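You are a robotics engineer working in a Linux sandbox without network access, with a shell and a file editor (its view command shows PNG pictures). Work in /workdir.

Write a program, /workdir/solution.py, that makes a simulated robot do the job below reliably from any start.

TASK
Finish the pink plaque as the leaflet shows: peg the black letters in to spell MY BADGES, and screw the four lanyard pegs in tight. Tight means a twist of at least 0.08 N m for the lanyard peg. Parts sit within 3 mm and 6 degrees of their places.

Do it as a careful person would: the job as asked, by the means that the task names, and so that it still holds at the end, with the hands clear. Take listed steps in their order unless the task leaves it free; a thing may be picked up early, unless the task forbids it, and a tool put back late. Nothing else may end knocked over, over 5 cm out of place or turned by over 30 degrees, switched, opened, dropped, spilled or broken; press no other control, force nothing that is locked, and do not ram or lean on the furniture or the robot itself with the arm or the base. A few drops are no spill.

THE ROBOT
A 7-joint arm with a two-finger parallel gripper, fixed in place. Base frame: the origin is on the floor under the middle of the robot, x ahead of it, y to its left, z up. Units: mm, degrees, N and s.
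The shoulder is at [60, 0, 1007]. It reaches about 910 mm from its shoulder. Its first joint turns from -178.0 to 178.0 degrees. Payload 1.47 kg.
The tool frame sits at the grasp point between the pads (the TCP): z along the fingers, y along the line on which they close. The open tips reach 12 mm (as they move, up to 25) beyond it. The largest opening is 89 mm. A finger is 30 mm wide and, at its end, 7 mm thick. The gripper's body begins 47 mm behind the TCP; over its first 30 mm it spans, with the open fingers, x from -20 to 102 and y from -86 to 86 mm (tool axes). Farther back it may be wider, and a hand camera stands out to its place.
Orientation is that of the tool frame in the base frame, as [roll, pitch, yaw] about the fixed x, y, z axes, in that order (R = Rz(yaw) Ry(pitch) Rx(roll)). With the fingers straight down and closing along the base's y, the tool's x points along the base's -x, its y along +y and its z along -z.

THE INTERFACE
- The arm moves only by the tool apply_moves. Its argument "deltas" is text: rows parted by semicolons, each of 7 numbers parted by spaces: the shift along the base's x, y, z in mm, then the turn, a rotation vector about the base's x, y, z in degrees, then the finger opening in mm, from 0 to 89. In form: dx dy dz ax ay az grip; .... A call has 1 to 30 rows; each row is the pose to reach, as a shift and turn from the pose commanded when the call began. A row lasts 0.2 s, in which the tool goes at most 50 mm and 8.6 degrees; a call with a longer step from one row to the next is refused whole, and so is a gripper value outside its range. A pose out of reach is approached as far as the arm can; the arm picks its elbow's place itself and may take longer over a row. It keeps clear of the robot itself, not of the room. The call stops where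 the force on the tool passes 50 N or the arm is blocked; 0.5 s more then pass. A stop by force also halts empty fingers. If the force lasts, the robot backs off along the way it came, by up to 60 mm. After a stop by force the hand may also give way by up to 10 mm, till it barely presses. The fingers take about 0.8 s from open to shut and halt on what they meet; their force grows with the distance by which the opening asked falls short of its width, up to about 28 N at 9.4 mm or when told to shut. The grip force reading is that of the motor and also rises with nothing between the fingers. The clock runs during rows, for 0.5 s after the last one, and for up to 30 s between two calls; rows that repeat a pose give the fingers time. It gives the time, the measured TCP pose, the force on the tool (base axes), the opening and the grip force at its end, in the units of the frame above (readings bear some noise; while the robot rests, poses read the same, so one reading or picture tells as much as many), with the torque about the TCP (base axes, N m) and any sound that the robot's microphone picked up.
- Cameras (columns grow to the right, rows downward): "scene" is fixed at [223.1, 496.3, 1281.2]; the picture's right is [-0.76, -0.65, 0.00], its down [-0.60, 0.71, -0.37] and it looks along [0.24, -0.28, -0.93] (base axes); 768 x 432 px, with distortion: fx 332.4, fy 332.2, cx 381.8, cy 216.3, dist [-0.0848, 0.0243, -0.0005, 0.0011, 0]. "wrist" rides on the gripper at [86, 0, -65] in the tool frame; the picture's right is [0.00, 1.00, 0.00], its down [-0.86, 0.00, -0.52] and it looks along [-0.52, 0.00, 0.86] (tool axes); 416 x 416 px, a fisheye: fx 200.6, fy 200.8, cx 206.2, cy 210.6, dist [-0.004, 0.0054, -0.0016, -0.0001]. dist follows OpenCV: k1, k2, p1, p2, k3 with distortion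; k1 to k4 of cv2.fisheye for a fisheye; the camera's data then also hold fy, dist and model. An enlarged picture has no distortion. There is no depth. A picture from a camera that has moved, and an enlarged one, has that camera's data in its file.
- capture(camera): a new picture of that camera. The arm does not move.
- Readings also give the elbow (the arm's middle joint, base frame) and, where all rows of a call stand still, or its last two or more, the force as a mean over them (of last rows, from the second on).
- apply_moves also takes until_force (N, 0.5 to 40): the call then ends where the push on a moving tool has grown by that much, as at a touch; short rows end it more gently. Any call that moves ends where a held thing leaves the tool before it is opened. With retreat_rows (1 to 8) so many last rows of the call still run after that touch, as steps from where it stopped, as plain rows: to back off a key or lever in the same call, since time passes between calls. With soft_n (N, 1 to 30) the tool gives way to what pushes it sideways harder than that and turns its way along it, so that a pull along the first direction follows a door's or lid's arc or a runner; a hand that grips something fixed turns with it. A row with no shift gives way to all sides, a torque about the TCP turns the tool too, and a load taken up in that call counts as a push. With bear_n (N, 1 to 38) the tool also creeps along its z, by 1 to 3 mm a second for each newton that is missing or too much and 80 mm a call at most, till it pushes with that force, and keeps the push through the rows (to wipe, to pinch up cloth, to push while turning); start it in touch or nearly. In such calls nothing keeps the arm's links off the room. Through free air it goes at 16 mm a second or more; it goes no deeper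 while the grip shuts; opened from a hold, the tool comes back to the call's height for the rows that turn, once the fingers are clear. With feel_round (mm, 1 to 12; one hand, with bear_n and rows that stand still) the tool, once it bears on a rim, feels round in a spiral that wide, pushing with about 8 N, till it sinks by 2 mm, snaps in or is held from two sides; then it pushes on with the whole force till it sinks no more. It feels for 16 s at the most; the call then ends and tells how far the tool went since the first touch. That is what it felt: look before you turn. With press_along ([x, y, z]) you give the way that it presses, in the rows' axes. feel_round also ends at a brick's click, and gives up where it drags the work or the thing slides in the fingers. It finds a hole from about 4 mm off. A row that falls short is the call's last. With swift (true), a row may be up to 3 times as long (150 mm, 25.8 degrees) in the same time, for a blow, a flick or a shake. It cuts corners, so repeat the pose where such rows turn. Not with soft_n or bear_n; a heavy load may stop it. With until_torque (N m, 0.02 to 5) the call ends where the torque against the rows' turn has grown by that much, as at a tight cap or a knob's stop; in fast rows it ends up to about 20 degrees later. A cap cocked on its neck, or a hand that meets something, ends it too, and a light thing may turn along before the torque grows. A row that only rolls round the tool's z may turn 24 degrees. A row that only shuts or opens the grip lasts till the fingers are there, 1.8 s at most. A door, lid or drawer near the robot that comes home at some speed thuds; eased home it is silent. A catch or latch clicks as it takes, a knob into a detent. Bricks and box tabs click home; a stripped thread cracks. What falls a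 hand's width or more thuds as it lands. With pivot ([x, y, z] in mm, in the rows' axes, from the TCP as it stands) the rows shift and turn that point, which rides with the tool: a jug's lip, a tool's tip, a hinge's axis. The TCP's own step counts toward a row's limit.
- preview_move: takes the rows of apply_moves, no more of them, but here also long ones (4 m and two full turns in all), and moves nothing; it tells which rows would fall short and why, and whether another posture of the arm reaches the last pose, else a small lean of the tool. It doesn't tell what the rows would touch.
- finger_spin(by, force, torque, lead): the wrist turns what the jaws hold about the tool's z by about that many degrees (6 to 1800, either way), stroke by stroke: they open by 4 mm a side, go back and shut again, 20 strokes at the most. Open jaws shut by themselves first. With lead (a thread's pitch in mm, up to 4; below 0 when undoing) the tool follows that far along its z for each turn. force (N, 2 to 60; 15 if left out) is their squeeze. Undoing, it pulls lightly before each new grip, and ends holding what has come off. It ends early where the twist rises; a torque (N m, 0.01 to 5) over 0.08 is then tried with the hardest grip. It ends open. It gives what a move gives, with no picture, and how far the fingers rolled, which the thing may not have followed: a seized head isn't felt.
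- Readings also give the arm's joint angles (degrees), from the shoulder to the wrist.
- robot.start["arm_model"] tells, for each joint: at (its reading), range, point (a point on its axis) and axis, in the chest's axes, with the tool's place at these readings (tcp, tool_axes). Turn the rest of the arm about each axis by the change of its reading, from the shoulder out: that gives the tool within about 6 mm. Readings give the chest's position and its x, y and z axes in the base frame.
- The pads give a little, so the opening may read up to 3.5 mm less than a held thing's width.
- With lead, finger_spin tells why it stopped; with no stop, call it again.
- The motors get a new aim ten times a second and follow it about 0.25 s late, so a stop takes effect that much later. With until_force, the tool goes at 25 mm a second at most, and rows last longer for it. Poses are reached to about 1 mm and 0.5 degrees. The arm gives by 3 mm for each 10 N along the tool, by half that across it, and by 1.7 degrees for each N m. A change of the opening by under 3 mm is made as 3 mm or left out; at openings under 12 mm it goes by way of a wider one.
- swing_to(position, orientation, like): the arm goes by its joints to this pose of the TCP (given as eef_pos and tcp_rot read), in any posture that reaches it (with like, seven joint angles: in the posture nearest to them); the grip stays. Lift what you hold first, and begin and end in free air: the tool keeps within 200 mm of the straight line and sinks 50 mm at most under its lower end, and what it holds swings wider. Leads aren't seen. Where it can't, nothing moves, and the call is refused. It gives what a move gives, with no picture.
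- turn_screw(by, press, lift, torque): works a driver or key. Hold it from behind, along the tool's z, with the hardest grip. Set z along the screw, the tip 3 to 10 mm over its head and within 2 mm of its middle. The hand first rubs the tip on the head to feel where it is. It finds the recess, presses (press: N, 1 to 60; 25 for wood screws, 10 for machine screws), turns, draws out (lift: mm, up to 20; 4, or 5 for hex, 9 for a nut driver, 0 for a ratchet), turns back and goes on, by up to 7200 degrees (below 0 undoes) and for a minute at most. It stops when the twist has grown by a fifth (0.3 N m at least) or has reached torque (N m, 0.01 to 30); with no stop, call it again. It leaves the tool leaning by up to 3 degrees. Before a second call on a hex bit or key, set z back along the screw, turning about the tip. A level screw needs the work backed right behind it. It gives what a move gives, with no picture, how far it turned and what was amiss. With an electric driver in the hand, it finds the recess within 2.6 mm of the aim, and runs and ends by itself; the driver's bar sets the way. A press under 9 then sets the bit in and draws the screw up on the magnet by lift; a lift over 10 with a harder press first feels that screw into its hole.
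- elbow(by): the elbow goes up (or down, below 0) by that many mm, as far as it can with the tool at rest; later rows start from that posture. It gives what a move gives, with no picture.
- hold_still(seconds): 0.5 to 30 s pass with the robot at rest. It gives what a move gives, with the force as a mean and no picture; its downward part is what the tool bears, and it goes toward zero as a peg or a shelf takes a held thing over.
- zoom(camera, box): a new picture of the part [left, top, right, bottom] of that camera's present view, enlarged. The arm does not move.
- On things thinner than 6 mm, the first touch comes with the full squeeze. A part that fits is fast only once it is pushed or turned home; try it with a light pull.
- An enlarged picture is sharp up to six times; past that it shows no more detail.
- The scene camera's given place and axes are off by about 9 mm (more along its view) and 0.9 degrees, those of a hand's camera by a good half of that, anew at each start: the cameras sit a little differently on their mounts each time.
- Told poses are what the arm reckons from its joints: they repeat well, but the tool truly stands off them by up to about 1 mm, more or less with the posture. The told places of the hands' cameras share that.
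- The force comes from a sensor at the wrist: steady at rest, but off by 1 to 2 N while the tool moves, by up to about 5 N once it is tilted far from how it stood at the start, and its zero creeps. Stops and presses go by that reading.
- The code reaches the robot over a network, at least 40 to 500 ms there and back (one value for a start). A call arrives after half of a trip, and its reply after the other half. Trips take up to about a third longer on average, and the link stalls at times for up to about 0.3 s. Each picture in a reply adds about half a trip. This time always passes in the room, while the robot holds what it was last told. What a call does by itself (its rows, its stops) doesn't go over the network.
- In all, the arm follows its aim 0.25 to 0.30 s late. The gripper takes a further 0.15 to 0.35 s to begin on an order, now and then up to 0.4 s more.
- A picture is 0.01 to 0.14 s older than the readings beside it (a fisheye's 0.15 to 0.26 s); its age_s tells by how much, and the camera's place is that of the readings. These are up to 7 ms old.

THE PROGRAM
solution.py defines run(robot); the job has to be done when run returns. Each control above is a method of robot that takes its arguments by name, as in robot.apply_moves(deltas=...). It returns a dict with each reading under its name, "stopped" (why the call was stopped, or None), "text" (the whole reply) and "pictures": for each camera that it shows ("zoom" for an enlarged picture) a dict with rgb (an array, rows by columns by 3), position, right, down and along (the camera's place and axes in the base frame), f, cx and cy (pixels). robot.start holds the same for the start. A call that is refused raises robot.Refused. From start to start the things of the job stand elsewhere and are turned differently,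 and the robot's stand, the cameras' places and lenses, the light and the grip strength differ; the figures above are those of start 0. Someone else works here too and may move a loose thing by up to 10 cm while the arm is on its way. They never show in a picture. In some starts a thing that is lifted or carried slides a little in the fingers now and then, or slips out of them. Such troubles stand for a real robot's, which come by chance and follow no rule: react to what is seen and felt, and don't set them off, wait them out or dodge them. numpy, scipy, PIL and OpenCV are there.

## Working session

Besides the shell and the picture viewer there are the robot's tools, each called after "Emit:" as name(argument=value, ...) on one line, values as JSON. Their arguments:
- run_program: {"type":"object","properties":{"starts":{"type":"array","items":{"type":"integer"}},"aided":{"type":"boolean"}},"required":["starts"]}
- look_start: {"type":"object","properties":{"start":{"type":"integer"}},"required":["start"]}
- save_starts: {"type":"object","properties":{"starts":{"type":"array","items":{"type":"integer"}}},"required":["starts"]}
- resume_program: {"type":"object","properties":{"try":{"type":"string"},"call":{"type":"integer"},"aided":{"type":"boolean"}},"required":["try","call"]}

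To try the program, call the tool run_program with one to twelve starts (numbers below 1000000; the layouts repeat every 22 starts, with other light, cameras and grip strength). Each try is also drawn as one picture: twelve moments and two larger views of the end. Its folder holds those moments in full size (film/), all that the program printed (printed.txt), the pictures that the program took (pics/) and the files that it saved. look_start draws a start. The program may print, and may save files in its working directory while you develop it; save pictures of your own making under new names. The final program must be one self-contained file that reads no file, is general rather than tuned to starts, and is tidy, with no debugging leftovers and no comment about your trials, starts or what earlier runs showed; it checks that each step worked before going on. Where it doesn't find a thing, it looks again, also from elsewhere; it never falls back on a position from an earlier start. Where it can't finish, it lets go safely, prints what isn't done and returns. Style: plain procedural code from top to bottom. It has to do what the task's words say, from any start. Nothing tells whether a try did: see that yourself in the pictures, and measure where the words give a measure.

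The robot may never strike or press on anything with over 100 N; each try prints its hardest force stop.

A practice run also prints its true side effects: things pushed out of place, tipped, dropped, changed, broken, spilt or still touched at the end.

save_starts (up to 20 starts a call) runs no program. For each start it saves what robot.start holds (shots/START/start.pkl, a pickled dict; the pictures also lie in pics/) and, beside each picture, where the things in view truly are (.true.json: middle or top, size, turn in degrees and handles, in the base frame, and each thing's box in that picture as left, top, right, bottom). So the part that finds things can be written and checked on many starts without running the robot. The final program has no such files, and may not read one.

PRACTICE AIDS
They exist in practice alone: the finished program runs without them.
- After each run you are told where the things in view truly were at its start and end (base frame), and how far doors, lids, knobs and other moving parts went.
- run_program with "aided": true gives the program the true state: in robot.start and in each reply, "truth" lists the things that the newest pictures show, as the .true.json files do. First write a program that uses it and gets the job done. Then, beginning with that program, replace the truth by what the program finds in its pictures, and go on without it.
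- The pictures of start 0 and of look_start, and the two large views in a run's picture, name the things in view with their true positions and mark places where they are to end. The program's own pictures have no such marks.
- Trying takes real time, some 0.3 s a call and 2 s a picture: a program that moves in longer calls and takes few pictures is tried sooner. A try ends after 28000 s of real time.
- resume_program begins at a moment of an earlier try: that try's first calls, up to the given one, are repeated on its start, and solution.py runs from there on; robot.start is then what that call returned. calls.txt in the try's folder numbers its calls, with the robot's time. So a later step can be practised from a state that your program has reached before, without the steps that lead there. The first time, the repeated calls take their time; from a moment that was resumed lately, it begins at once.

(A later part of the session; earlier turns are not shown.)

Emit:
run_program(starts=[1,3,5,6,8,9,12,13,16,18,19,21], aided=true)

```text
start 1: the program ran to its end; ended at 116 s after 86 calls; force stops 0; side effects: none; picture: runs/011_start1/film.png
truly, at the start (base frame, mm): pink badge plaque middle [591.0, 352.0, 750.0], turned -46.0 degrees; thick letter m middle [395.0, 328.0, 758.0], turned -52.0 degrees; thick letter y middle [497.0, 223.0, 758.0], turned -56.0 degrees; thick letter b middle [340.0, 258.0, 747.0], turned -73.0 degrees; thick letter a middle [537.0, 39.0, 749.0], turned -159.0 degrees; thick letter d middle [546.0, 172.0, 758.0], turned -39.0 degrees; thick letter g middle [177.0, 500.0, 751.0], turned -131.0 degrees; thick letter e middle [437.0, 169.0, 750.0], turned 130.0 degrees; thick letter s middle [274.0, 361.0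, 750.0], turned -119.0 degrees; lanyard peg middle [685.0, 65.0, 751.0], turned -40.0 degrees; lanyard peg middle [636.0, -43.0, 751.0], turned -54.0 degrees; lanyard peg middle [780.0, -6.0, 751.0], turned -179.0 degrees; lanyard peg middle [826.0, 77.0, 751.0], turned -67.0 degrees; drying strip middle [420.0, 302.0, 748.0], turned -46.0 degrees; little name plaque middle [252.0, 641.0, 749.0], turned 39.0 degrees; red gift box right inner wall middle [111.0, 674.0, 741.0], turned to 0.0 degrees (shut 90.0, open 0.0)
truly, at the end (base frame, mm): pink badge plaque middle [591.0, 352.0, 750.0], turned -46.0 degrees; thick letter m middle [395.0, 328.0, 758.0], turned -52.0 degrees; thick letter y middle [497.0, 223.0, 758.0], turned -56.0 degrees; thick letter b middle [340.0, 258.0, 747.0], turned -73.0 degrees; thick letter a middle [537.0, 39.0, 749.0], turned -159.0 degrees; thick letter d middle [546.0, 172.0, 758.0], turned -39.0 degrees; thick letter g middle [177.0, 500.0, 751.0], turned -131.0 degrees; thick letter e middle [437.0, 169.0, 750.0], turned 130.0 degrees; thick letter s middle [274.0, 361.0, 750.0], turned -119.0 degrees; lanyard peg middle [685.0, 65.0, 751.0], turned -40.0 degrees; lanyard peg middle [636.0, -43.0, 751.0], turned -54.0 degrees; lanyard peg middle [780.0, -6.0, 751.0], turned -179.0 degrees; lanyard peg middle [826.0, 77.0, 751.0], turned -67.0 degrees; little name plaque middle [252.0, 641.0, 749.0], turned 39.0 degrees; red gift box right inner wall middle [111.0, 674.0, 741.0], turned to 0.0 degrees (shut 90.0, open 0.0); red gift box right wall top middle [92.0, 693.0, 741.0], turned to 0.0 degrees (shut 90.0, open 0.0)
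truly, parts that move: red gift box right inner wall turns from 90 (shut) to 0 (open) degrees: 0 at the start, 0 to 0 on the way, 0 at the end; red gift box right wall top turns from 90 (shut) to 0 (open) degrees: 0 at the start, 0 to 0 on the way, 0 at the end; red gift box right front ear turns from 90 (shut) to 0 (open) degrees: -0 at the start, -0 to -0 on the way, -0 at the end
2 [597. 349. 759.] [ 4.03  2.29  9.27 -0.19 -0.07  0.42] [591.32 352.76 759.98] -46.6
120 [197, 345, 263, 266, 142, 97, 351, 258, 270, 274, 275, 278, 262, 261, 277, 259, 272, 275, 269, 256]

start 3: the program ran to its end; ended at 92 s after 84 calls; force stops 0; side effects: none; picture: runs/011_start3/film.png
truly, at the start (base frame, mm): pink badge plaque middle [617.0, 358.0, 750.0], turned -44.0 degrees; thick letter m middle [353.0, 261.0, 750.0], turned -65.0 degrees; thick letter y middle [457.0, 154.0, 749.0], turned -5.0 degrees; thick letter b middle [335.0, 405.0, 758.0], turned -56.0 degrees; thick letter a middle [650.0, 99.0, 758.0], turned -57.0 degrees; thick letter d middle [815.0, 102.0, 748.0], turned -144.0 degrees; thick letter g middle [154.0, 524.0, 750.0], turned -111.0 degrees; thick letter e middle [491.0, 252.0, 758.0], turned -33.0 degrees; thick letter s middle [412.0, 606.0, 750.0], turned -84.0 degrees; lanyard peg middle [624.0, 5.0, 751.0], turned -95.0 degrees; lanyard peg middle [558.0, 53.0, 751.0], turned 43.0 degrees; lanyard peg middle [722.0, -15.0, 772.0], turned -45.0 degrees; lanyard peg middle [757.0, 21.0, 772.0], turned -45.0 degrees; drying strip middle [466.0, 277.0, 748.0], turned -44.0 degrees; plaque leaflet middle [747.0, 520.0, 873.0], turned -46.0 degrees
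truly, at the end (base frame, mm): pink badge plaque middle [617.0, 358.0, 750.0], turned -44.0 degrees; thick letter m middle [353.0, 261.0, 750.0], turned -65.0 degrees; thick letter y middle [457.0, 154.0, 749.0], turned -5.0 degrees; thick letter b middle [335.0, 405.0, 758.0], turned -56.0 degrees; thick letter a middle [650.0, 99.0, 758.0], turned -57.0 degrees; thick letter d middle [815.0, 102.0, 748.0], turned -144.0 degrees; thick letter g middle [154.0, 524.0, 750.0], turned -111.0 degrees; thick letter e middle [491.0, 252.0, 758.0], turned -33.0 degrees; thick letter s middle [412.0, 606.0, 750.0], turned -84.0 degrees; lanyard peg middle [624.0, 5.0, 751.0], turned -95.0 degrees; lanyard peg middle [558.0, 53.0, 751.0], turned 43.0 degrees; lanyard peg middle [722.0, -15.0, 772.0], turned -45.0 degrees; lanyard peg middle [757.0, 21.0, 772.0], turned -45.0 degrees; little name plaque middle [252.0, 641.0, 749.0], turned 39.0 degrees; red gift box right inner wall middle [111.0, 674.0, 741.0], turned to 0.0 degrees (shut 90.0, open 0.0); red gift box right wall top middle [92.0, 693.0, 741.0], turned to 0.0 degrees (shut 90.0, open 0.0)
truly, parts that move: red gift box right inner wall turns from 90 (shut) to 0 (open) degrees: 0 at the start, 0 to 0 on the way, 0 at the end; red gift box right outer wall turns from 90 (shut) to 0 (open) degrees: 0 at the start, 0 to 0 on the way, 0 at the end; red gift box right front ear turns from 90 (shut) to 0 (open) degrees: -0 at the start, -0 to -0 on the way, -0 at the end; red gift box right wall top turns from 90 (shut) to 0 (open) degrees: 0 at the start, 0 to 0 on the way, 0 at the end; red gift box right back ear turns from 90 (shut) to 0 (open) degrees: 0 at the start, 0 to 0 on the way, 0 at the end
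2 [613. 360. 759.] [ 0.44 -0.24 -7.29 -0.05 -0.45  0.21] [616.53 358.1  758.77] -44.0
111 [196, 343, 260, 264, 141, 97, 351, 260, 285, 288, 291, 271, 273, 292, 289, 297, 269, 289, 283, 270]

start 5: the program ran to its end; ended at 103 s after 84 calls; force stops 0; side effects: none; picture: runs/011_start5/film.png
truly, at the start (base frame, mm): pink badge plaque middle [549.0, 420.0, 750.0], turned -45.0 degrees; thick letter m middle [387.0, 328.0, 758.0], turned -51.0 degrees; thick letter y middle [490.0, 224.0, 758.0], turned -55.0 degrees; thick letter b middle [222.0, 408.0, 753.0], turned 116.0 degrees; thick letter a middle [593.0, 121.0, 758.0], turned -58.0 degrees; thick letter d middle [550.0, 48.0, 748.0], turned -78.0 degrees; thick letter g middle [282.0, 628.0, 750.0], turned 79.0 degrees; thick letter e middle [437.0, 277.0, 758.0], turned -34.0 degrees; thick letter s middle [313.0, 284.0, 750.0], turned -150.0 degrees; lanyard peg middle [639.0, 41.0, 772.0], turned -45.0 degrees; lanyard peg middle [726.0, 134.0, 751.0], turned 77.0 degrees; lanyard peg middle [801.0, 144.0, 751.0], turned 4.0 degrees; lanyard peg middle [594.0, 1.0, 751.0], turned 58.0 degrees; drying block middle [674.0, 41.0, 748.0], turned -45.0 degrees; drying strip middle [412.0, 302.0, 748.0], turned -45.0 degrees
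truly, at the end (base frame, mm): pink badge plaque middle [549.0, 420.0, 750.0], turned -45.0 degrees; thick letter m middle [387.0, 328.0, 758.0], turned -51.0 degrees; thick letter y middle [490.0, 224.0, 758.0], turned -55.0 degrees; thick letter b middle [222.0, 408.0, 753.0], turned 116.0 degrees; thick letter a middle [593.0, 121.0, 758.0], turned -58.0 degrees; thick letter d middle [550.0, 48.0, 748.0], turned -78.0 degrees; thick letter g middle [282.0, 628.0, 750.0], turned 79.0 degrees; thick letter e middle [437.0, 277.0, 758.0], turned -34.0 degrees; thick letter s middle [313.0, 284.0, 750.0], turned -150.0 degrees; lanyard peg middle [639.0, 41.0, 772.0], turned -45.0 degrees; lanyard peg middle [726.0, 134.0, 751.0], turned 77.0 degrees; lanyard peg middle [801.0, 144.0, 751.0], turned 4.0 degrees; lanyard peg middle [594.0, 1.0, 751.0], turned 58.0 degrees; red gift box right inner wall middle [75.0, 709.0, 741.0], turned to 0.0 degrees (shut 90.0, open 0.0); little name plaque middle [217.0, 677.0, 749.0], turned 39.0 degrees; red gift box right wall top middle [56.0, 728.0, 741.0], turned to 0.0 degrees (shut 90.0, open 0.0)
truly, parts that move: red gift box right front ear turns from 90 (shut) to 0 (open) degrees: -0 at the start, -0 to -0 on the way, -0 at the end; red gift box right inner wall turns from 90 (shut) to 0 (open) degrees: 0 at the start, 0 to 0 on the way, 0 at the end; red gift box right wall top turns from 90 (shut) to 0 (open) degrees: 0 at the start, 0 to 0 on the way, 0 at the end
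2 [551. 420. 759.] [ 5.03 -3.81 -8.23  0.5  -0.02  0.3 ] [548.56 419.48 759.4 ] -45.1
121 [198, 348, 269, 264, 141, 97, 349, 253, 281, 293, 296, 297, 282, 283, 297, 291, 294, 295, 283, 273]

start 6: the program ran to its end; ended at 104 s after 82 calls; force stops 0; side effects: none; picture: runs/011_start6/film.png
truly, at the start (base frame, mm): pink badge plaque middle [517.0, 344.0, 750.0], turned -49.0 degrees; thick letter m middle [351.0, 292.0, 758.0], turned -51.0 degrees; thick letter y middle [455.0, 189.0, 758.0], turned -55.0 degrees; thick letter b middle [208.0, 547.0, 747.0], turned -151.0 degrees; thick letter a middle [558.0, 86.0, 758.0], turned -58.0 degrees; thick letter d middle [505.0, 138.0, 758.0], turned -38.0 degrees; thick letter g middle [108.0, 523.0, 750.0], turned 13.0 degrees; thick letter e middle [273.0, 268.0, 750.0], turned 72.0 degrees; thick letter s middle [216.0, 356.0, 751.0], turned 37.0 degrees; lanyard peg middle [807.0, 163.0, 751.0], turned -18.0 degrees; lanyard peg middle [390.0, 132.0, 751.0], turned -101.0 degrees; lanyard peg middle [708.0, 91.0, 751.0], turned 78.0 degrees; lanyard peg middle [530.0, 19.0, 751.0], turned 64.0 degrees; drying block middle [639.0, 5.0, 748.0], turned -45.0 degrees; drying strip middle [377.0, 267.0, 748.0], turned -45.0 degrees
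truly, at the end (base frame, mm): pink badge plaque middle [517.0, 344.0, 750.0], turned -49.0 degrees; thick letter m middle [351.0, 292.0, 758.0], turned -51.0 degrees; thick letter y middle [455.0, 189.0, 758.0], turned -55.0 degrees; thick letter b middle [208.0, 547.0, 747.0], turned -151.0 degrees; thick letter a middle [558.0, 86.0, 758.0], turned -58.0 degrees; thick letter d middle [505.0, 138.0, 758.0], turned -38.0 degrees; thick letter g middle [108.0, 523.0, 750.0], turned 13.0 degrees; thick letter e middle [273.0, 268.0, 750.0], turned 72.0 degrees; thick letter s middle [216.0, 356.0, 751.0], turned 37.0 degrees; lanyard peg middle [807.0, 163.0, 751.0], turned -18.0 degrees; lanyard peg middle [390.0, 132.0, 751.0], turned -101.0 degrees; lanyard peg middle [708.0, 91.0, 751.0], turned 78.0 degrees; lanyard peg middle [530.0, 19.0, 751.0], turned 64.0 degrees; little name plaque middle [181.0, 641.0, 749.0], turned 39.0 degrees; red gift box right inner wall middle [40.0, 674.0, 741.0], turned to 0.0 degrees (shut 90.0, open 0.0); red gift box right wall top middle [21.0, 693.0, 741.0], turned to 0.0 degrees (shut 90.0, open 0.0)
truly, parts that move: red gift box right front ear turns from 90 (shut) to 0 (open) degrees: -0 at the start, -0 to -0 on the way, -0 at the end; red gift box right inner wall turns from 90 (shut) to 0 (open) degrees: 0 at the start, 0 to 0 on the way, 0 at the end; red gift box right wall top turns from 90 (shut) to 0 (open) degrees: 0 at the start, 0 to 0 on the way, 0 at the end
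2 [507. 343. 759.] [-11.36   1.07   5.29  -0.33  -0.24   0.1 ] [516.37 343.33 759.27] -48.7
113 [198, 336, 264, 266, 141, 97, 349, 254, 261, 264, 268, 270, 248, 248, 248, 266, 267, 268, 262, 250]

start 8: the program ran to its end; ended at 108 s after 85 calls; force stops 0; side effects: none; picture: runs/011_start8/film.png
truly, at the start (base frame, mm): pink badge plaque middle [591.0, 301.0, 750.0], turned -48.0 degrees; thick letter m middle [387.0, 257.0, 758.0], turned -51.0 degrees; thick letter y middle [490.0, 153.0, 758.0], turned -55.0 degrees; thick letter b middle [129.0, 485.0, 747.0], turned 33.0 degrees; thick letter a middle [394.0, 134.0, 749.0], turned -142.0 degrees; thick letter d middle [459.0, 84.0, 748.0], turned -59.0 degrees; thick letter g middle [152.0, 397.0, 750.0], turned -107.0 degrees; thick letter e middle [346.0, 189.0, 750.0], turned -60.0 degrees; thick letter s middle [255.0, 506.0, 750.0], turned 127.0 degrees; lanyard peg middle [661.0, 31.0, 751.0], turned -24.0 degrees; lanyard peg middle [516.0, 24.0, 751.0], turned -37.0 degrees; lanyard peg middle [786.0, 28.0, 751.0], turned -20.0 degrees; lanyard peg middle [695.0, -53.0, 772.0], turned -49.0 degrees; drying strip middle [412.0, 231.0, 748.0], turned -45.0 degrees; plaque leaflet middle [744.0, 469.0, 873.0], turned -51.0 degrees; little name plaque middle [217.0, 606.0, 749.0], turned 39.0 degrees
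truly, at the end (base frame, mm): pink badge plaque middle [591.0, 301.0, 750.0], turned -48.0 degrees; thick letter m middle [387.0, 257.0, 758.0], turned -51.0 degrees; thick letter y middle [490.0, 153.0, 758.0], turned -55.0 degrees; thick letter b middle [129.0, 485.0, 747.0], turned 33.0 degrees; thick letter a middle [394.0, 134.0, 749.0], turned -142.0 degrees; thick letter d middle [459.0, 84.0, 748.0], turned -59.0 degrees; thick letter g middle [152.0, 397.0, 750.0], turned -107.0 degrees; thick letter e middle [346.0, 189.0, 750.0], turned -60.0 degrees; thick letter s middle [255.0, 506.0, 750.0], turned 127.0 degrees; lanyard peg middle [661.0, 31.0, 751.0], turned -24.0 degrees; lanyard peg middle [516.0, 24.0, 751.0], turned -37.0 degrees; lanyard peg middle [786.0, 28.0, 751.0], turned -20.0 degrees; lanyard peg middle [695.0, -53.0, 772.0], turned -49.0 degrees; little name plaque middle [217.0, 606.0, 749.0], turned 39.0 degrees; red gift box right inner wall middle [75.0, 639.0, 741.0], turned to 0.0 degrees (shut 90.0, open 0.0); red gift box right wall top middle [56.0, 658.0, 741.0], turned to 0.0 degrees (shut 90.0, open 0.0)
truly, parts that move: red gift box right inner wall turns from 90 (shut) to 0 (open) degrees: 0 at the start, 0 to 0 on the way, 0 at the end; red gift box right wall top turns from 90 (shut) to 0 (open) degrees: 0 at the start, 0 to 0 on the way, 0 at the end; red gift box right front ear turns from 90 (shut) to 0 (open) degrees: -0 at the start, -0 to -0 on the way, -0 at the end
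2 [583. 298. 759.] [ 1.14  4.74 -7.15 -0.34 -0.08  0.37] [590.8  300.62 758.73] -48.4
120 [197, 345, 260, 266, 142, 97, 351, 256, 284, 288, 291, 269, 276, 274, 292, 278, 287, 288, 288, 274]

start 9: the program ran to its end; ended at 91 s after 82 calls; force stops 0; side effects: none; picture: runs/011_start9/film.png
truly, at the start (base frame, mm): pink badge plaque middle [505.0, 274.0, 750.0], turned -46.0 degrees; thick letter m middle [351.0, 221.0, 758.0], turned -51.0 degrees; thick letter y middle [455.0, 118.0, 758.0], turned -55.0 degrees; thick letter b middle [127.0, 442.0, 747.0], turned -86.0 degrees; thick letter a middle [558.0, 15.0, 758.0], turned -58.0 degrees; thick letter d middle [505.0, 68.0, 758.0], turned -38.0 degrees; thick letter g middle [315.0, 571.0, 750.0], turned 101.0 degrees; thick letter e middle [393.0, 75.0, 750.0], turned 23.0 degrees; thick letter s middle [306.0, 170.0, 750.0], turned 52.0 degrees; lanyard peg middle [786.0, 78.0, 751.0], turned -97.0 degrees; lanyard peg middle [633.0, -132.0, 751.0], turned -51.0 degrees; lanyard peg middle [542.0, -98.0, 751.0], turned -168.0 degrees; lanyard peg middle [467.0, -11.0, 751.0], turned -68.0 degrees; drying strip middle [377.0, 196.0, 748.0], turned -45.0 degrees; drying block middle [648.0, -56.0, 748.0], turned -43.0 degrees
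truly, at the end (base frame, mm): pink badge plaque middle [505.0, 274.0, 750.0], turned -46.0 degrees; thick letter m middle [351.0, 221.0, 758.0], turned -51.0 degrees; thick letter y middle [455.0, 118.0, 758.0], turned -55.0 degrees; thick letter b middle [127.0, 442.0, 747.0], turned -86.0 degrees; thick letter a middle [558.0, 15.0, 758.0], turned -58.0 degrees; thick letter d middle [505.0, 68.0, 758.0], turned -38.0 degrees; thick letter g middle [315.0, 571.0, 750.0], turned 101.0 degrees; thick letter e middle [393.0, 75.0, 750.0], turned 23.0 degrees; thick letter s middle [306.0, 170.0, 750.0], turned 52.0 degrees; lanyard peg middle [786.0, 78.0, 751.0], turned -97.0 degrees; lanyard peg middle [633.0, -132.0, 751.0], turned -51.0 degrees; lanyard peg middle [542.0, -98.0, 751.0], turned -168.0 degrees; lanyard peg middle [467.0, -11.0, 751.0], turned -68.0 degrees; red gift box right inner wall middle [40.0, 603.0, 741.0], turned to 0.0 degrees (shut 90.0, open 0.0); little name plaque middle [181.0, 571.0, 749.0], turned 39.0 degrees; red gift box right wall top middle [21.0, 622.0, 741.0], turned to 0.0 degrees (shut 90.0, open 0.0)
truly, parts that move: red gift box right front ear turns from 90 (shut) to 0 (open) degrees: -0 at the start, -0 to -0 on the way, -0 at the end; red gift box right inner wall turns from 90 (shut) to 0 (open) degrees: 0 at the start, 0 to 0 on the way, 0 at the end; red gift box right wall top turns from 90 (shut) to 0 (open) degrees: 0 at the start, 0 to 0 on the way, 0 at the end
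2 [502. 282. 759.] [-10.6   -1.29   5.3    0.05  -0.49   0.11] [505.45 273.47 758.29] -46.0
105 [197, 344, 260, 266, 142, 97, 349, 258, 260, 265, 267, 248, 252, 252, 247, 270, 255, 256, 270, 263]

start 12: the program ran to its end; ended at 94 s after 82 calls; force stops 0; side effects: none; picture: runs/011_start12/film.png
truly, at the start (base frame, mm): pink badge plaque middle [535.0, 359.0, 750.0], turned -46.0 degrees; thick letter m middle [316.0, 328.0, 758.0], turned -51.0 degrees; thick letter y middle [411.0, 283.0, 758.0], turned -159.0 degrees; thick letter b middle [96.0, 546.0, 747.0], turned 53.0 degrees; thick letter a middle [372.0, 147.0, 748.0], turned -129.0 degrees; thick letter d middle [470.0, 174.0, 758.0], turned -38.0 degrees; thick letter g middle [132.0, 423.0, 750.0], turned -119.0 degrees; thick letter e middle [324.0, 235.0, 754.0], turned -56.0 degrees; thick letter s middle [180.0, 352.0, 750.0], turned 115.0 degrees; lanyard peg middle [725.0, 76.0, 751.0], turned -65.0 degrees; lanyard peg middle [566.0, -48.0, 751.0], turned -71.0 degrees; lanyard peg middle [424.0, 108.0, 751.0], turned -152.0 degrees; lanyard peg middle [652.0, 7.0, 751.0], turned -96.0 degrees; drying block middle [603.0, 41.0, 748.0], turned -45.0 degrees
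truly, at the end (base frame, mm): pink badge plaque middle [535.0, 359.0, 750.0], turned -46.0 degrees; thick letter m middle [316.0, 328.0, 758.0], turned -51.0 degrees; thick letter y middle [411.0, 283.0, 758.0], turned -159.0 degrees; thick letter b middle [96.0, 546.0, 747.0], turned 53.0 degrees; thick letter a middle [372.0, 147.0, 748.0], turned -129.0 degrees; thick letter d middle [470.0, 174.0, 758.0], turned -38.0 degrees; thick letter g middle [132.0, 423.0, 750.0], turned -119.0 degrees; thick letter e middle [324.0, 235.0, 754.0], turned -56.0 degrees; thick letter s middle [180.0, 352.0, 750.0], turned 115.0 degrees; lanyard peg middle [725.0, 76.0, 751.0], turned -65.0 degrees; lanyard peg middle [566.0, -48.0, 751.0], turned -71.0 degrees; lanyard peg middle [424.0, 108.0, 751.0], turned -152.0 degrees; lanyard peg middle [652.0, 7.0, 751.0], turned -96.0 degrees; little name plaque middle [146.0, 677.0, 749.0], turned 39.0 degrees; red gift box right inner wall middle [4.0, 709.0, 741.0], turned to 0.0 degrees (shut 90.0, open 0.0); red gift box right wall top middle [-15.0, 728.0, 741.0], turned to 0.0 degrees (shut 90.0, open 0.0)
truly, parts that move: red gift box right inner wall turns from 90 (shut) to 0 (open) degrees: 0 at the start, 0 to 0 on the way, 0 at the end; red gift box right outer wall turns from 90 (shut) to 0 (open) degrees: 0 at the start, 0 to 0 on the way, 0 at the end; red gift box right front ear turns from 90 (shut) to 0 (open) degrees: -0 at the start, -0 to -0 on the way, -0 at the end; red gift box right wall top turns from 90 (shut) to 0 (open) degrees: 0 at the start, 0 to 0 on the way, 0 at the end; red gift box right back ear turns from 90 (shut) to 0 (open) degrees: 0 at the start, 0 to 0 on the way, 0 at the end
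2 [546. 358. 759.] [13.2   2.83 -6.25  0.4  -0.64  0.22] [535.01 358.91 759.06] -45.7
103 [200, 333, 265, 264, 141, 97, 348, 252, 294, 299, 298, 302, 290, 287, 302, 294, 300, 299, 296, 285]

start 13: the program ran to its end; ended at 42 s after 37 calls; force stops 0; side effects: none; picture: runs/011_start13/film.png
truly, at the start (base frame, mm): pink badge plaque middle [410.0, 465.0, 750.0], turned -41.0 degrees; thick letter m middle [316.0, 328.0, 758.0], turned -51.0 degrees; thick letter y middle [455.0, 57.0, 748.0], turned -140.0 degrees; thick letter b middle [212.0, 432.0, 758.0], turned -57.0 degrees; thick letter a middle [522.0, 121.0, 758.0], turned -58.0 degrees; thick letter d middle [702.0, 260.0, 748.0], turned 31.0 degrees; thick letter g middle [84.0, 580.0, 750.0], turned -106.0 degrees; thick letter e middle [366.0, 277.0, 758.0], turned -34.0 degrees; thick letter s middle [236.0, 322.0, 750.0], turned -135.0 degrees; lanyard peg middle [626.0, 127.0, 751.0], turned 136.0 degrees; lanyard peg middle [590.0, 169.0, 751.0], turned 137.0 degrees; lanyard peg middle [642.0, -35.0, 750.0], turned -51.0 degrees; lanyard peg middle [689.0, 95.0, 751.0], turned 58.0 degrees; drying strip middle [341.0, 302.0, 748.0], turned -45.0 degrees; drying block middle [603.0, 41.0, 748.0], turned -45.0 degrees
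truly, at the end (base frame, mm): pink badge plaque middle [410.0, 465.0, 750.0], turned -41.0 degrees; thick letter m middle [316.0, 328.0, 758.0], turned -51.0 degrees; thick letter y middle [455.0, 57.0, 748.0], turned -140.0 degrees; thick letter b middle [212.0, 432.0, 758.0], turned -57.0 degrees; thick letter a middle [522.0, 121.0, 758.0], turned -58.0 degrees; thick letter d middle [702.0, 260.0, 748.0], turned 31.0 degrees; thick letter g middle [84.0, 580.0, 750.0], turned -106.0 degrees; thick letter e middle [366.0, 277.0, 758.0], turned -34.0 degrees; thick letter s middle [236.0, 322.0, 750.0], turned -135.0 degrees; lanyard peg middle [626.0, 127.0, 751.0], turned 136.0 degrees; lanyard peg middle [590.0, 169.0, 751.0], turned 137.0 degrees; lanyard peg middle [642.0, -35.0, 750.0], turned -51.0 degrees; lanyard peg middle [689.0, 95.0, 751.0], turned 58.0 degrees; red gift box right front ear middle [-92.0, 694.0, 741.0], turned to -0.0 degrees (shut 90.0, open 0.0); red gift box right inner wall middle [4.0, 709.0, 741.0], turned to 0.0 degrees (shut 90.0, open 0.0); red gift box right wall top middle [-15.0, 728.0, 741.0], turned to 0.0 degrees (shut 90.0, open 0.0)
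truly, parts that move: red gift box right inner wall turns from 90 (shut) to 0 (open) degrees: 0 at the start, 0 to 0 on the way, 0 at the end; red gift box right wall top turns from 90 (shut) to 0 (open) degrees: 0 at the start, 0 to 0 on the way, 0 at the end; red gift box right front ear turns from 90 (shut) to 0 (open) degrees: -0 at the start, -0 to -0 on the way, -0 at the end
2 [407. 462. 759.] [-8.91  3.26  7.8   0.27  0.06 -0.09] [410.05 465.09 758.94] -41.0
SETBACK the arm found no way

start 16: the program ran to its end; ended at 92 s after 84 calls; force stops 0; side effects: none; picture: runs/011_start16/film.png
truly, at the start (base frame, mm): pink badge plaque middle [529.0, 418.0, 750.0], turned -43.0 degrees; thick letter m middle [351.0, 363.0, 758.0], turned -51.0 degrees; thick letter y middle [365.0, 236.0, 749.0], turned 144.0 degrees; thick letter b middle [95.0, 577.0, 747.0], turned 87.0 degrees; thick letter a middle [558.0, 156.0, 758.0], turned -58.0 degrees; thick letter d middle [447.0, 189.0, 753.0], turned -47.0 degrees; thick letter g middle [314.0, 647.0, 750.0], turned -67.0 degrees; thick letter e middle [402.0, 312.0, 758.0], turned -34.0 degrees; thick letter s middle [300.0, 414.0, 758.0], turned -31.0 degrees; lanyard peg middle [724.0, 66.0, 751.0], turned -40.0 degrees; lanyard peg middle [517.0, 95.0, 751.0], turned 72.0 degrees; lanyard peg middle [738.0, 160.0, 751.0], turned -77.0 degrees; lanyard peg middle [638.0, 14.0, 751.0], turned 26.0 degrees; drying strip middle [377.0, 337.0, 748.0], turned -45.0 degrees
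truly, at the end (base frame, mm): pink badge plaque middle [529.0, 418.0, 750.0], turned -43.0 degrees; thick letter m middle [351.0, 363.0, 758.0], turned -51.0 degrees; thick letter y middle [365.0, 236.0, 749.0], turned 144.0 degrees; thick letter b middle [95.0, 577.0, 747.0], turned 87.0 degrees; thick letter a middle [558.0, 156.0, 758.0], turned -58.0 degrees; thick letter d middle [447.0, 189.0, 753.0], turned -47.0 degrees; thick letter g middle [314.0, 647.0, 750.0], turned -67.0 degrees; thick letter e middle [402.0, 312.0, 758.0], turned -34.0 degrees; thick letter s middle [300.0, 414.0, 758.0], turned -31.0 degrees; lanyard peg middle [724.0, 66.0, 751.0], turned -40.0 degrees; lanyard peg middle [517.0, 95.0, 751.0], turned 72.0 degrees; lanyard peg middle [738.0, 160.0, 751.0], turned -77.0 degrees; lanyard peg middle [638.0, 14.0, 751.0], turned 26.0 degrees; little name plaque middle [182.0, 712.0, 749.0], turned 39.0 degrees; red gift box right inner wall middle [40.0, 745.0, 741.0], turned to 0.0 degrees (shut 90.0, open 0.0); red gift box right wall top middle [21.0, 764.0, 741.0], turned to 0.0 degrees (shut 90.0, open 0.0)
truly, parts that move: red gift box right inner wall turns from 90 (shut) to 0 (open) degrees: 0 at the start, 0 to 0 on the way, 0 at the end; red gift box right wall top turns from 90 (shut) to 0 (open) degrees: 0 at the start, 0 to 0 on the way, 0 at the end; red gift box right front ear turns from 90 (shut) to 0 (open) degrees: -0 at the start, -0 to -0 on the way, -0 at the end
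2 [529. 418. 759.] [-0.21  0.66  1.18  0.03  0.    0.01] [529.18 418.01 758.6 ] -43.3
109 [198, 338, 271, 266, 141, 97, 349, 253, 271, 278, 279, 283, 266, 265, 284, 278, 280, 282, 271, 261]

start 18: the program ran to its end; ended at 40 s after 37 calls; force stops 0; side effects: none; picture: runs/011_start18/film.png
truly, at the start (base frame, mm): pink badge plaque middle [403.0, 388.0, 750.0], turned -47.0 degrees; thick letter m middle [201.0, 261.0, 750.0], turned 35.0 degrees; thick letter y middle [354.0, 225.0, 758.0], turned -54.0 degrees; thick letter b middle [173.0, 603.0, 747.0], turned -140.0 degrees; thick letter a middle [428.0, 53.0, 749.0], turned 57.0 degrees; thick letter d middle [357.0, 115.0, 748.0], turned -41.0 degrees; thick letter g middle [105.0, 397.0, 752.0], turned 115.0 degrees; thick letter e middle [262.0, 199.0, 750.0], turned -147.0 degrees; thick letter s middle [198.0, 378.0, 758.0], turned -30.0 degrees; lanyard peg middle [568.0, -37.0, 751.0], turned 71.0 degrees; lanyard peg middle [492.0, -49.0, 751.0], turned -65.0 degrees; lanyard peg middle [691.0, 101.0, 751.0], turned -48.0 degrees; lanyard peg middle [722.0, 196.0, 751.0], turned -58.0 degrees; little name plaque middle [76.0, 677.0, 749.0], turned 39.0 degrees; red gift box right inner wall middle [-66.0, 709.0, 741.0], turned to 0.0 degrees (shut 90.0, open 0.0); red gift box right wall top middle [-85.0, 728.0, 741.0], turned to 0.0 degrees (shut 90.0, open 0.0)
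truly, at the end (base frame, mm): pink badge plaque middle [403.0, 388.0, 750.0], turned -47.0 degrees; thick letter m middle [201.0, 261.0, 750.0], turned 35.0 degrees; thick letter y middle [354.0, 225.0, 758.0], turned -54.0 degrees; thick letter b middle [173.0, 603.0, 747.0], turned -140.0 degrees; thick letter a middle [428.0, 53.0, 749.0], turned 57.0 degrees; thick letter d middle [357.0, 115.0, 748.0], turned -41.0 degrees; thick letter g middle [105.0, 397.0, 752.0], turned 115.0 degrees; thick letter e middle [262.0, 199.0, 750.0], turned -147.0 degrees; thick letter s middle [198.0, 378.0, 758.0], turned -30.0 degrees; lanyard peg middle [568.0, -37.0, 751.0], turned 71.0 degrees; lanyard peg middle [492.0, -49.0, 751.0], turned -65.0 degrees; lanyard peg middle [691.0, 101.0, 751.0], turned -48.0 degrees; lanyard peg middle [722.0, 196.0, 751.0], turned -58.0 degrees; red gift box right inner wall middle [-66.0, 709.0, 741.0], turned to 0.0 degrees (shut 90.0, open 0.0); little name plaque middle [76.0, 677.0, 749.0], turned 39.0 degrees; red gift box right wall top middle [-85.0, 728.0, 741.0], turned to 0.0 degrees (shut 90.0, open 0.0)
truly, parts that move: red gift box right inner wall turns from 90 (shut) to 0 (open) degrees: 0 at the start, 0 to 0 on the way, 0 at the end; red gift box right wall top turns from 90 (shut) to 0 (open) degrees: 0 at the start, 0 to 0 on the way, 0 at the end
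2 [402. 388. 759.] [-3.1  -1.52  0.05  0.5  -0.02  0.14] [403.18 387.49 759.24] -46.7
SETBACK the arm found no way

start 19: the program ran to its end; ended at 42 s after 35 calls; force stops 0; side effects: none; picture: runs/011_start19/film.png
truly, at the start (base frame, mm): pink badge plaque middle [397.0, 449.0, 750.0], turned -46.0 degrees; thick letter m middle [198.0, 350.0, 750.0], turned 147.0 degrees; thick letter y middle [301.0, 235.0, 749.0], turned 127.0 degrees; thick letter b middle [118.0, 528.0, 758.0], turned -56.0 degrees; thick letter a middle [432.0, 220.0, 758.0], turned -57.0 degrees; thick letter d middle [378.0, 273.0, 758.0], turned -37.0 degrees; thick letter g middle [22.0, 601.0, 753.0], turned -124.0 degrees; thick letter e middle [251.0, 295.0, 750.0], turned -120.0 degrees; thick letter s middle [87.0, 457.0, 750.0], turned 129.0 degrees; lanyard peg middle [734.0, 280.0, 751.0], turned 56.0 degrees; lanyard peg middle [438.0, 79.0, 751.0], turned -167.0 degrees; lanyard peg middle [553.0, 18.0, 750.0], turned -48.0 degrees; lanyard peg middle [377.0, 167.0, 751.0], turned -116.0 degrees; drying strip middle [249.0, 400.0, 748.0], turned -44.0 degrees
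truly, at the end (base frame, mm): pink badge plaque middle [397.0, 449.0, 750.0], turned -46.0 degrees; thick letter m middle [198.0, 350.0, 750.0], turned 147.0 degrees; thick letter y middle [301.0, 235.0, 749.0], turned 127.0 degrees; thick letter b middle [118.0, 528.0, 758.0], turned -56.0 degrees; thick letter a middle [432.0, 220.0, 758.0], turned -57.0 degrees; thick letter d middle [378.0, 273.0, 758.0], turned -37.0 degrees; thick letter g middle [22.0, 601.0, 753.0], turned -124.0 degrees; thick letter e middle [251.0, 295.0, 750.0], turned -120.0 degrees; thick letter s middle [87.0, 457.0, 750.0], turned 129.0 degrees; lanyard peg middle [734.0, 280.0, 751.0], turned 56.0 degrees; lanyard peg middle [438.0, 79.0, 751.0], turned -167.0 degrees; lanyard peg middle [553.0, 18.0, 750.0], turned -48.0 degrees; lanyard peg middle [377.0, 167.0, 751.0], turned -116.0 degrees; little name plaque middle [75.0, 747.0, 749.0], turned 39.0 degrees; red gift box right inner wall middle [-66.0, 780.0, 741.0], turned to 0.0 degrees (shut 90.0, open 0.0); red gift box right wall top middle [-85.0, 799.0, 741.0], turned to 0.0 degrees (shut 90.0, open 0.0)
truly, parts that move: red gift box right inner wall turns from 90 (shut) to 0 (open) degrees: 0 at the start, 0 to 0 on the way, 0 at the end; red gift box right wall top turns from 90 (shut) to 0 (open) degrees: 0 at the start, 0 to 0 on the way, 0 at the end
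2 [402. 451. 759.] [ 1.05  1.71 11.14 -0.18 -0.15  0.05] [398.   449.26 758.32] -46.0
SETBACK the arm found no way

start 21: the program ran to its end; ended at 94 s after 82 calls; force stops 0; side effects: none; picture: runs/011_start21/film.png
truly, at the start (base frame, mm): pink badge plaque middle [506.0, 465.0, 750.0], turned -44.0 degrees; thick letter m middle [445.0, 173.0, 750.0], turned -117.0 degrees; thick letter y middle [461.0, 308.0, 758.0], turned -56.0 degrees; thick letter b middle [115.0, 520.0, 747.0], turned -109.0 degrees; thick letter a middle [728.0, 239.0, 749.0], turned -153.0 degrees; thick letter d middle [511.0, 256.0, 758.0], turned -39.0 degrees; thick letter g middle [164.0, 459.0, 750.0], turned 65.0 degrees; thick letter e middle [522.0, 106.0, 750.0], turned 69.0 degrees; thick letter s middle [272.0, 371.0, 750.0], turned -98.0 degrees; lanyard peg middle [731.0, 112.0, 751.0], turned 63.0 degrees; lanyard peg middle [628.0, 148.0, 751.0], turned 103.0 degrees; lanyard peg middle [707.0, 49.0, 751.0], turned -27.0 degrees; lanyard peg middle [549.0, 18.0, 749.0], turned -109.0 degrees; drying strip middle [384.0, 386.0, 748.0], turned -46.0 degrees; plaque leaflet middle [677.0, 609.0, 873.0], turned -50.0 degrees; drying block middle [639.0, 76.0, 748.0], turned -45.0 degrees
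truly, at the end (base frame, mm): pink badge plaque middle [506.0, 465.0, 750.0], turned -44.0 degrees; thick letter m middle [445.0, 173.0, 750.0], turned -117.0 degrees; thick letter y middle [461.0, 308.0, 758.0], turned -56.0 degrees; thick letter b middle [115.0, 520.0, 747.0], turned -109.0 degrees; thick letter a middle [728.0, 239.0, 749.0], turned -153.0 degrees; thick letter d middle [511.0, 256.0, 758.0], turned -39.0 degrees; thick letter g middle [164.0, 459.0, 750.0], turned 65.0 degrees; thick letter e middle [522.0, 106.0, 750.0], turned 69.0 degrees; thick letter s middle [272.0, 371.0, 750.0], turned -98.0 degrees; lanyard peg middle [731.0, 112.0, 751.0], turned 63.0 degrees; lanyard peg middle [628.0, 148.0, 751.0], turned 103.0 degrees; lanyard peg middle [707.0, 49.0, 751.0], turned -27.0 degrees; lanyard peg middle [549.0, 18.0, 749.0], turned -109.0 degrees; red gift box right inner wall middle [40.0, 745.0, 741.0], turned to 0.0 degrees (shut 90.0, open 0.0); little name plaque middle [182.0, 712.0, 749.0], turned 39.0 degrees; red gift box right wall top middle [21.0, 764.0, 741.0], turned to 0.0 degrees (shut 90.0, open 0.0)
truly, parts that move: red gift box right inner wall turns from 90 (shut) to 0 (open) degrees: 0 at the start, 0 to 0 on the way, 0 at the end; red gift box right front ear turns from 90 (shut) to 0 (open) degrees: -0 at the start, -0 to -0 on the way, -0 at the end; red gift box right outer wall turns from 90 (shut) to 0 (open) degrees: 0 at the start, 0 to 0 on the way, 0 at the end; red gift box right wall top turns from 90 (shut) to 0 (open) degrees: 0 at the start, 0 to 0 on the way, 0 at the end
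2 [506. 465. 759.] [-0.95 -0.43 -0.6   0.3  -0.19  0.26] [506.24 464.73 759.97] -44.4
103 [198, 338, 267, 265, 143, 97, 350, 254, 266, 278, 282, 286, 266, 267, 284, 280, 282, 281, 264, 256]
```

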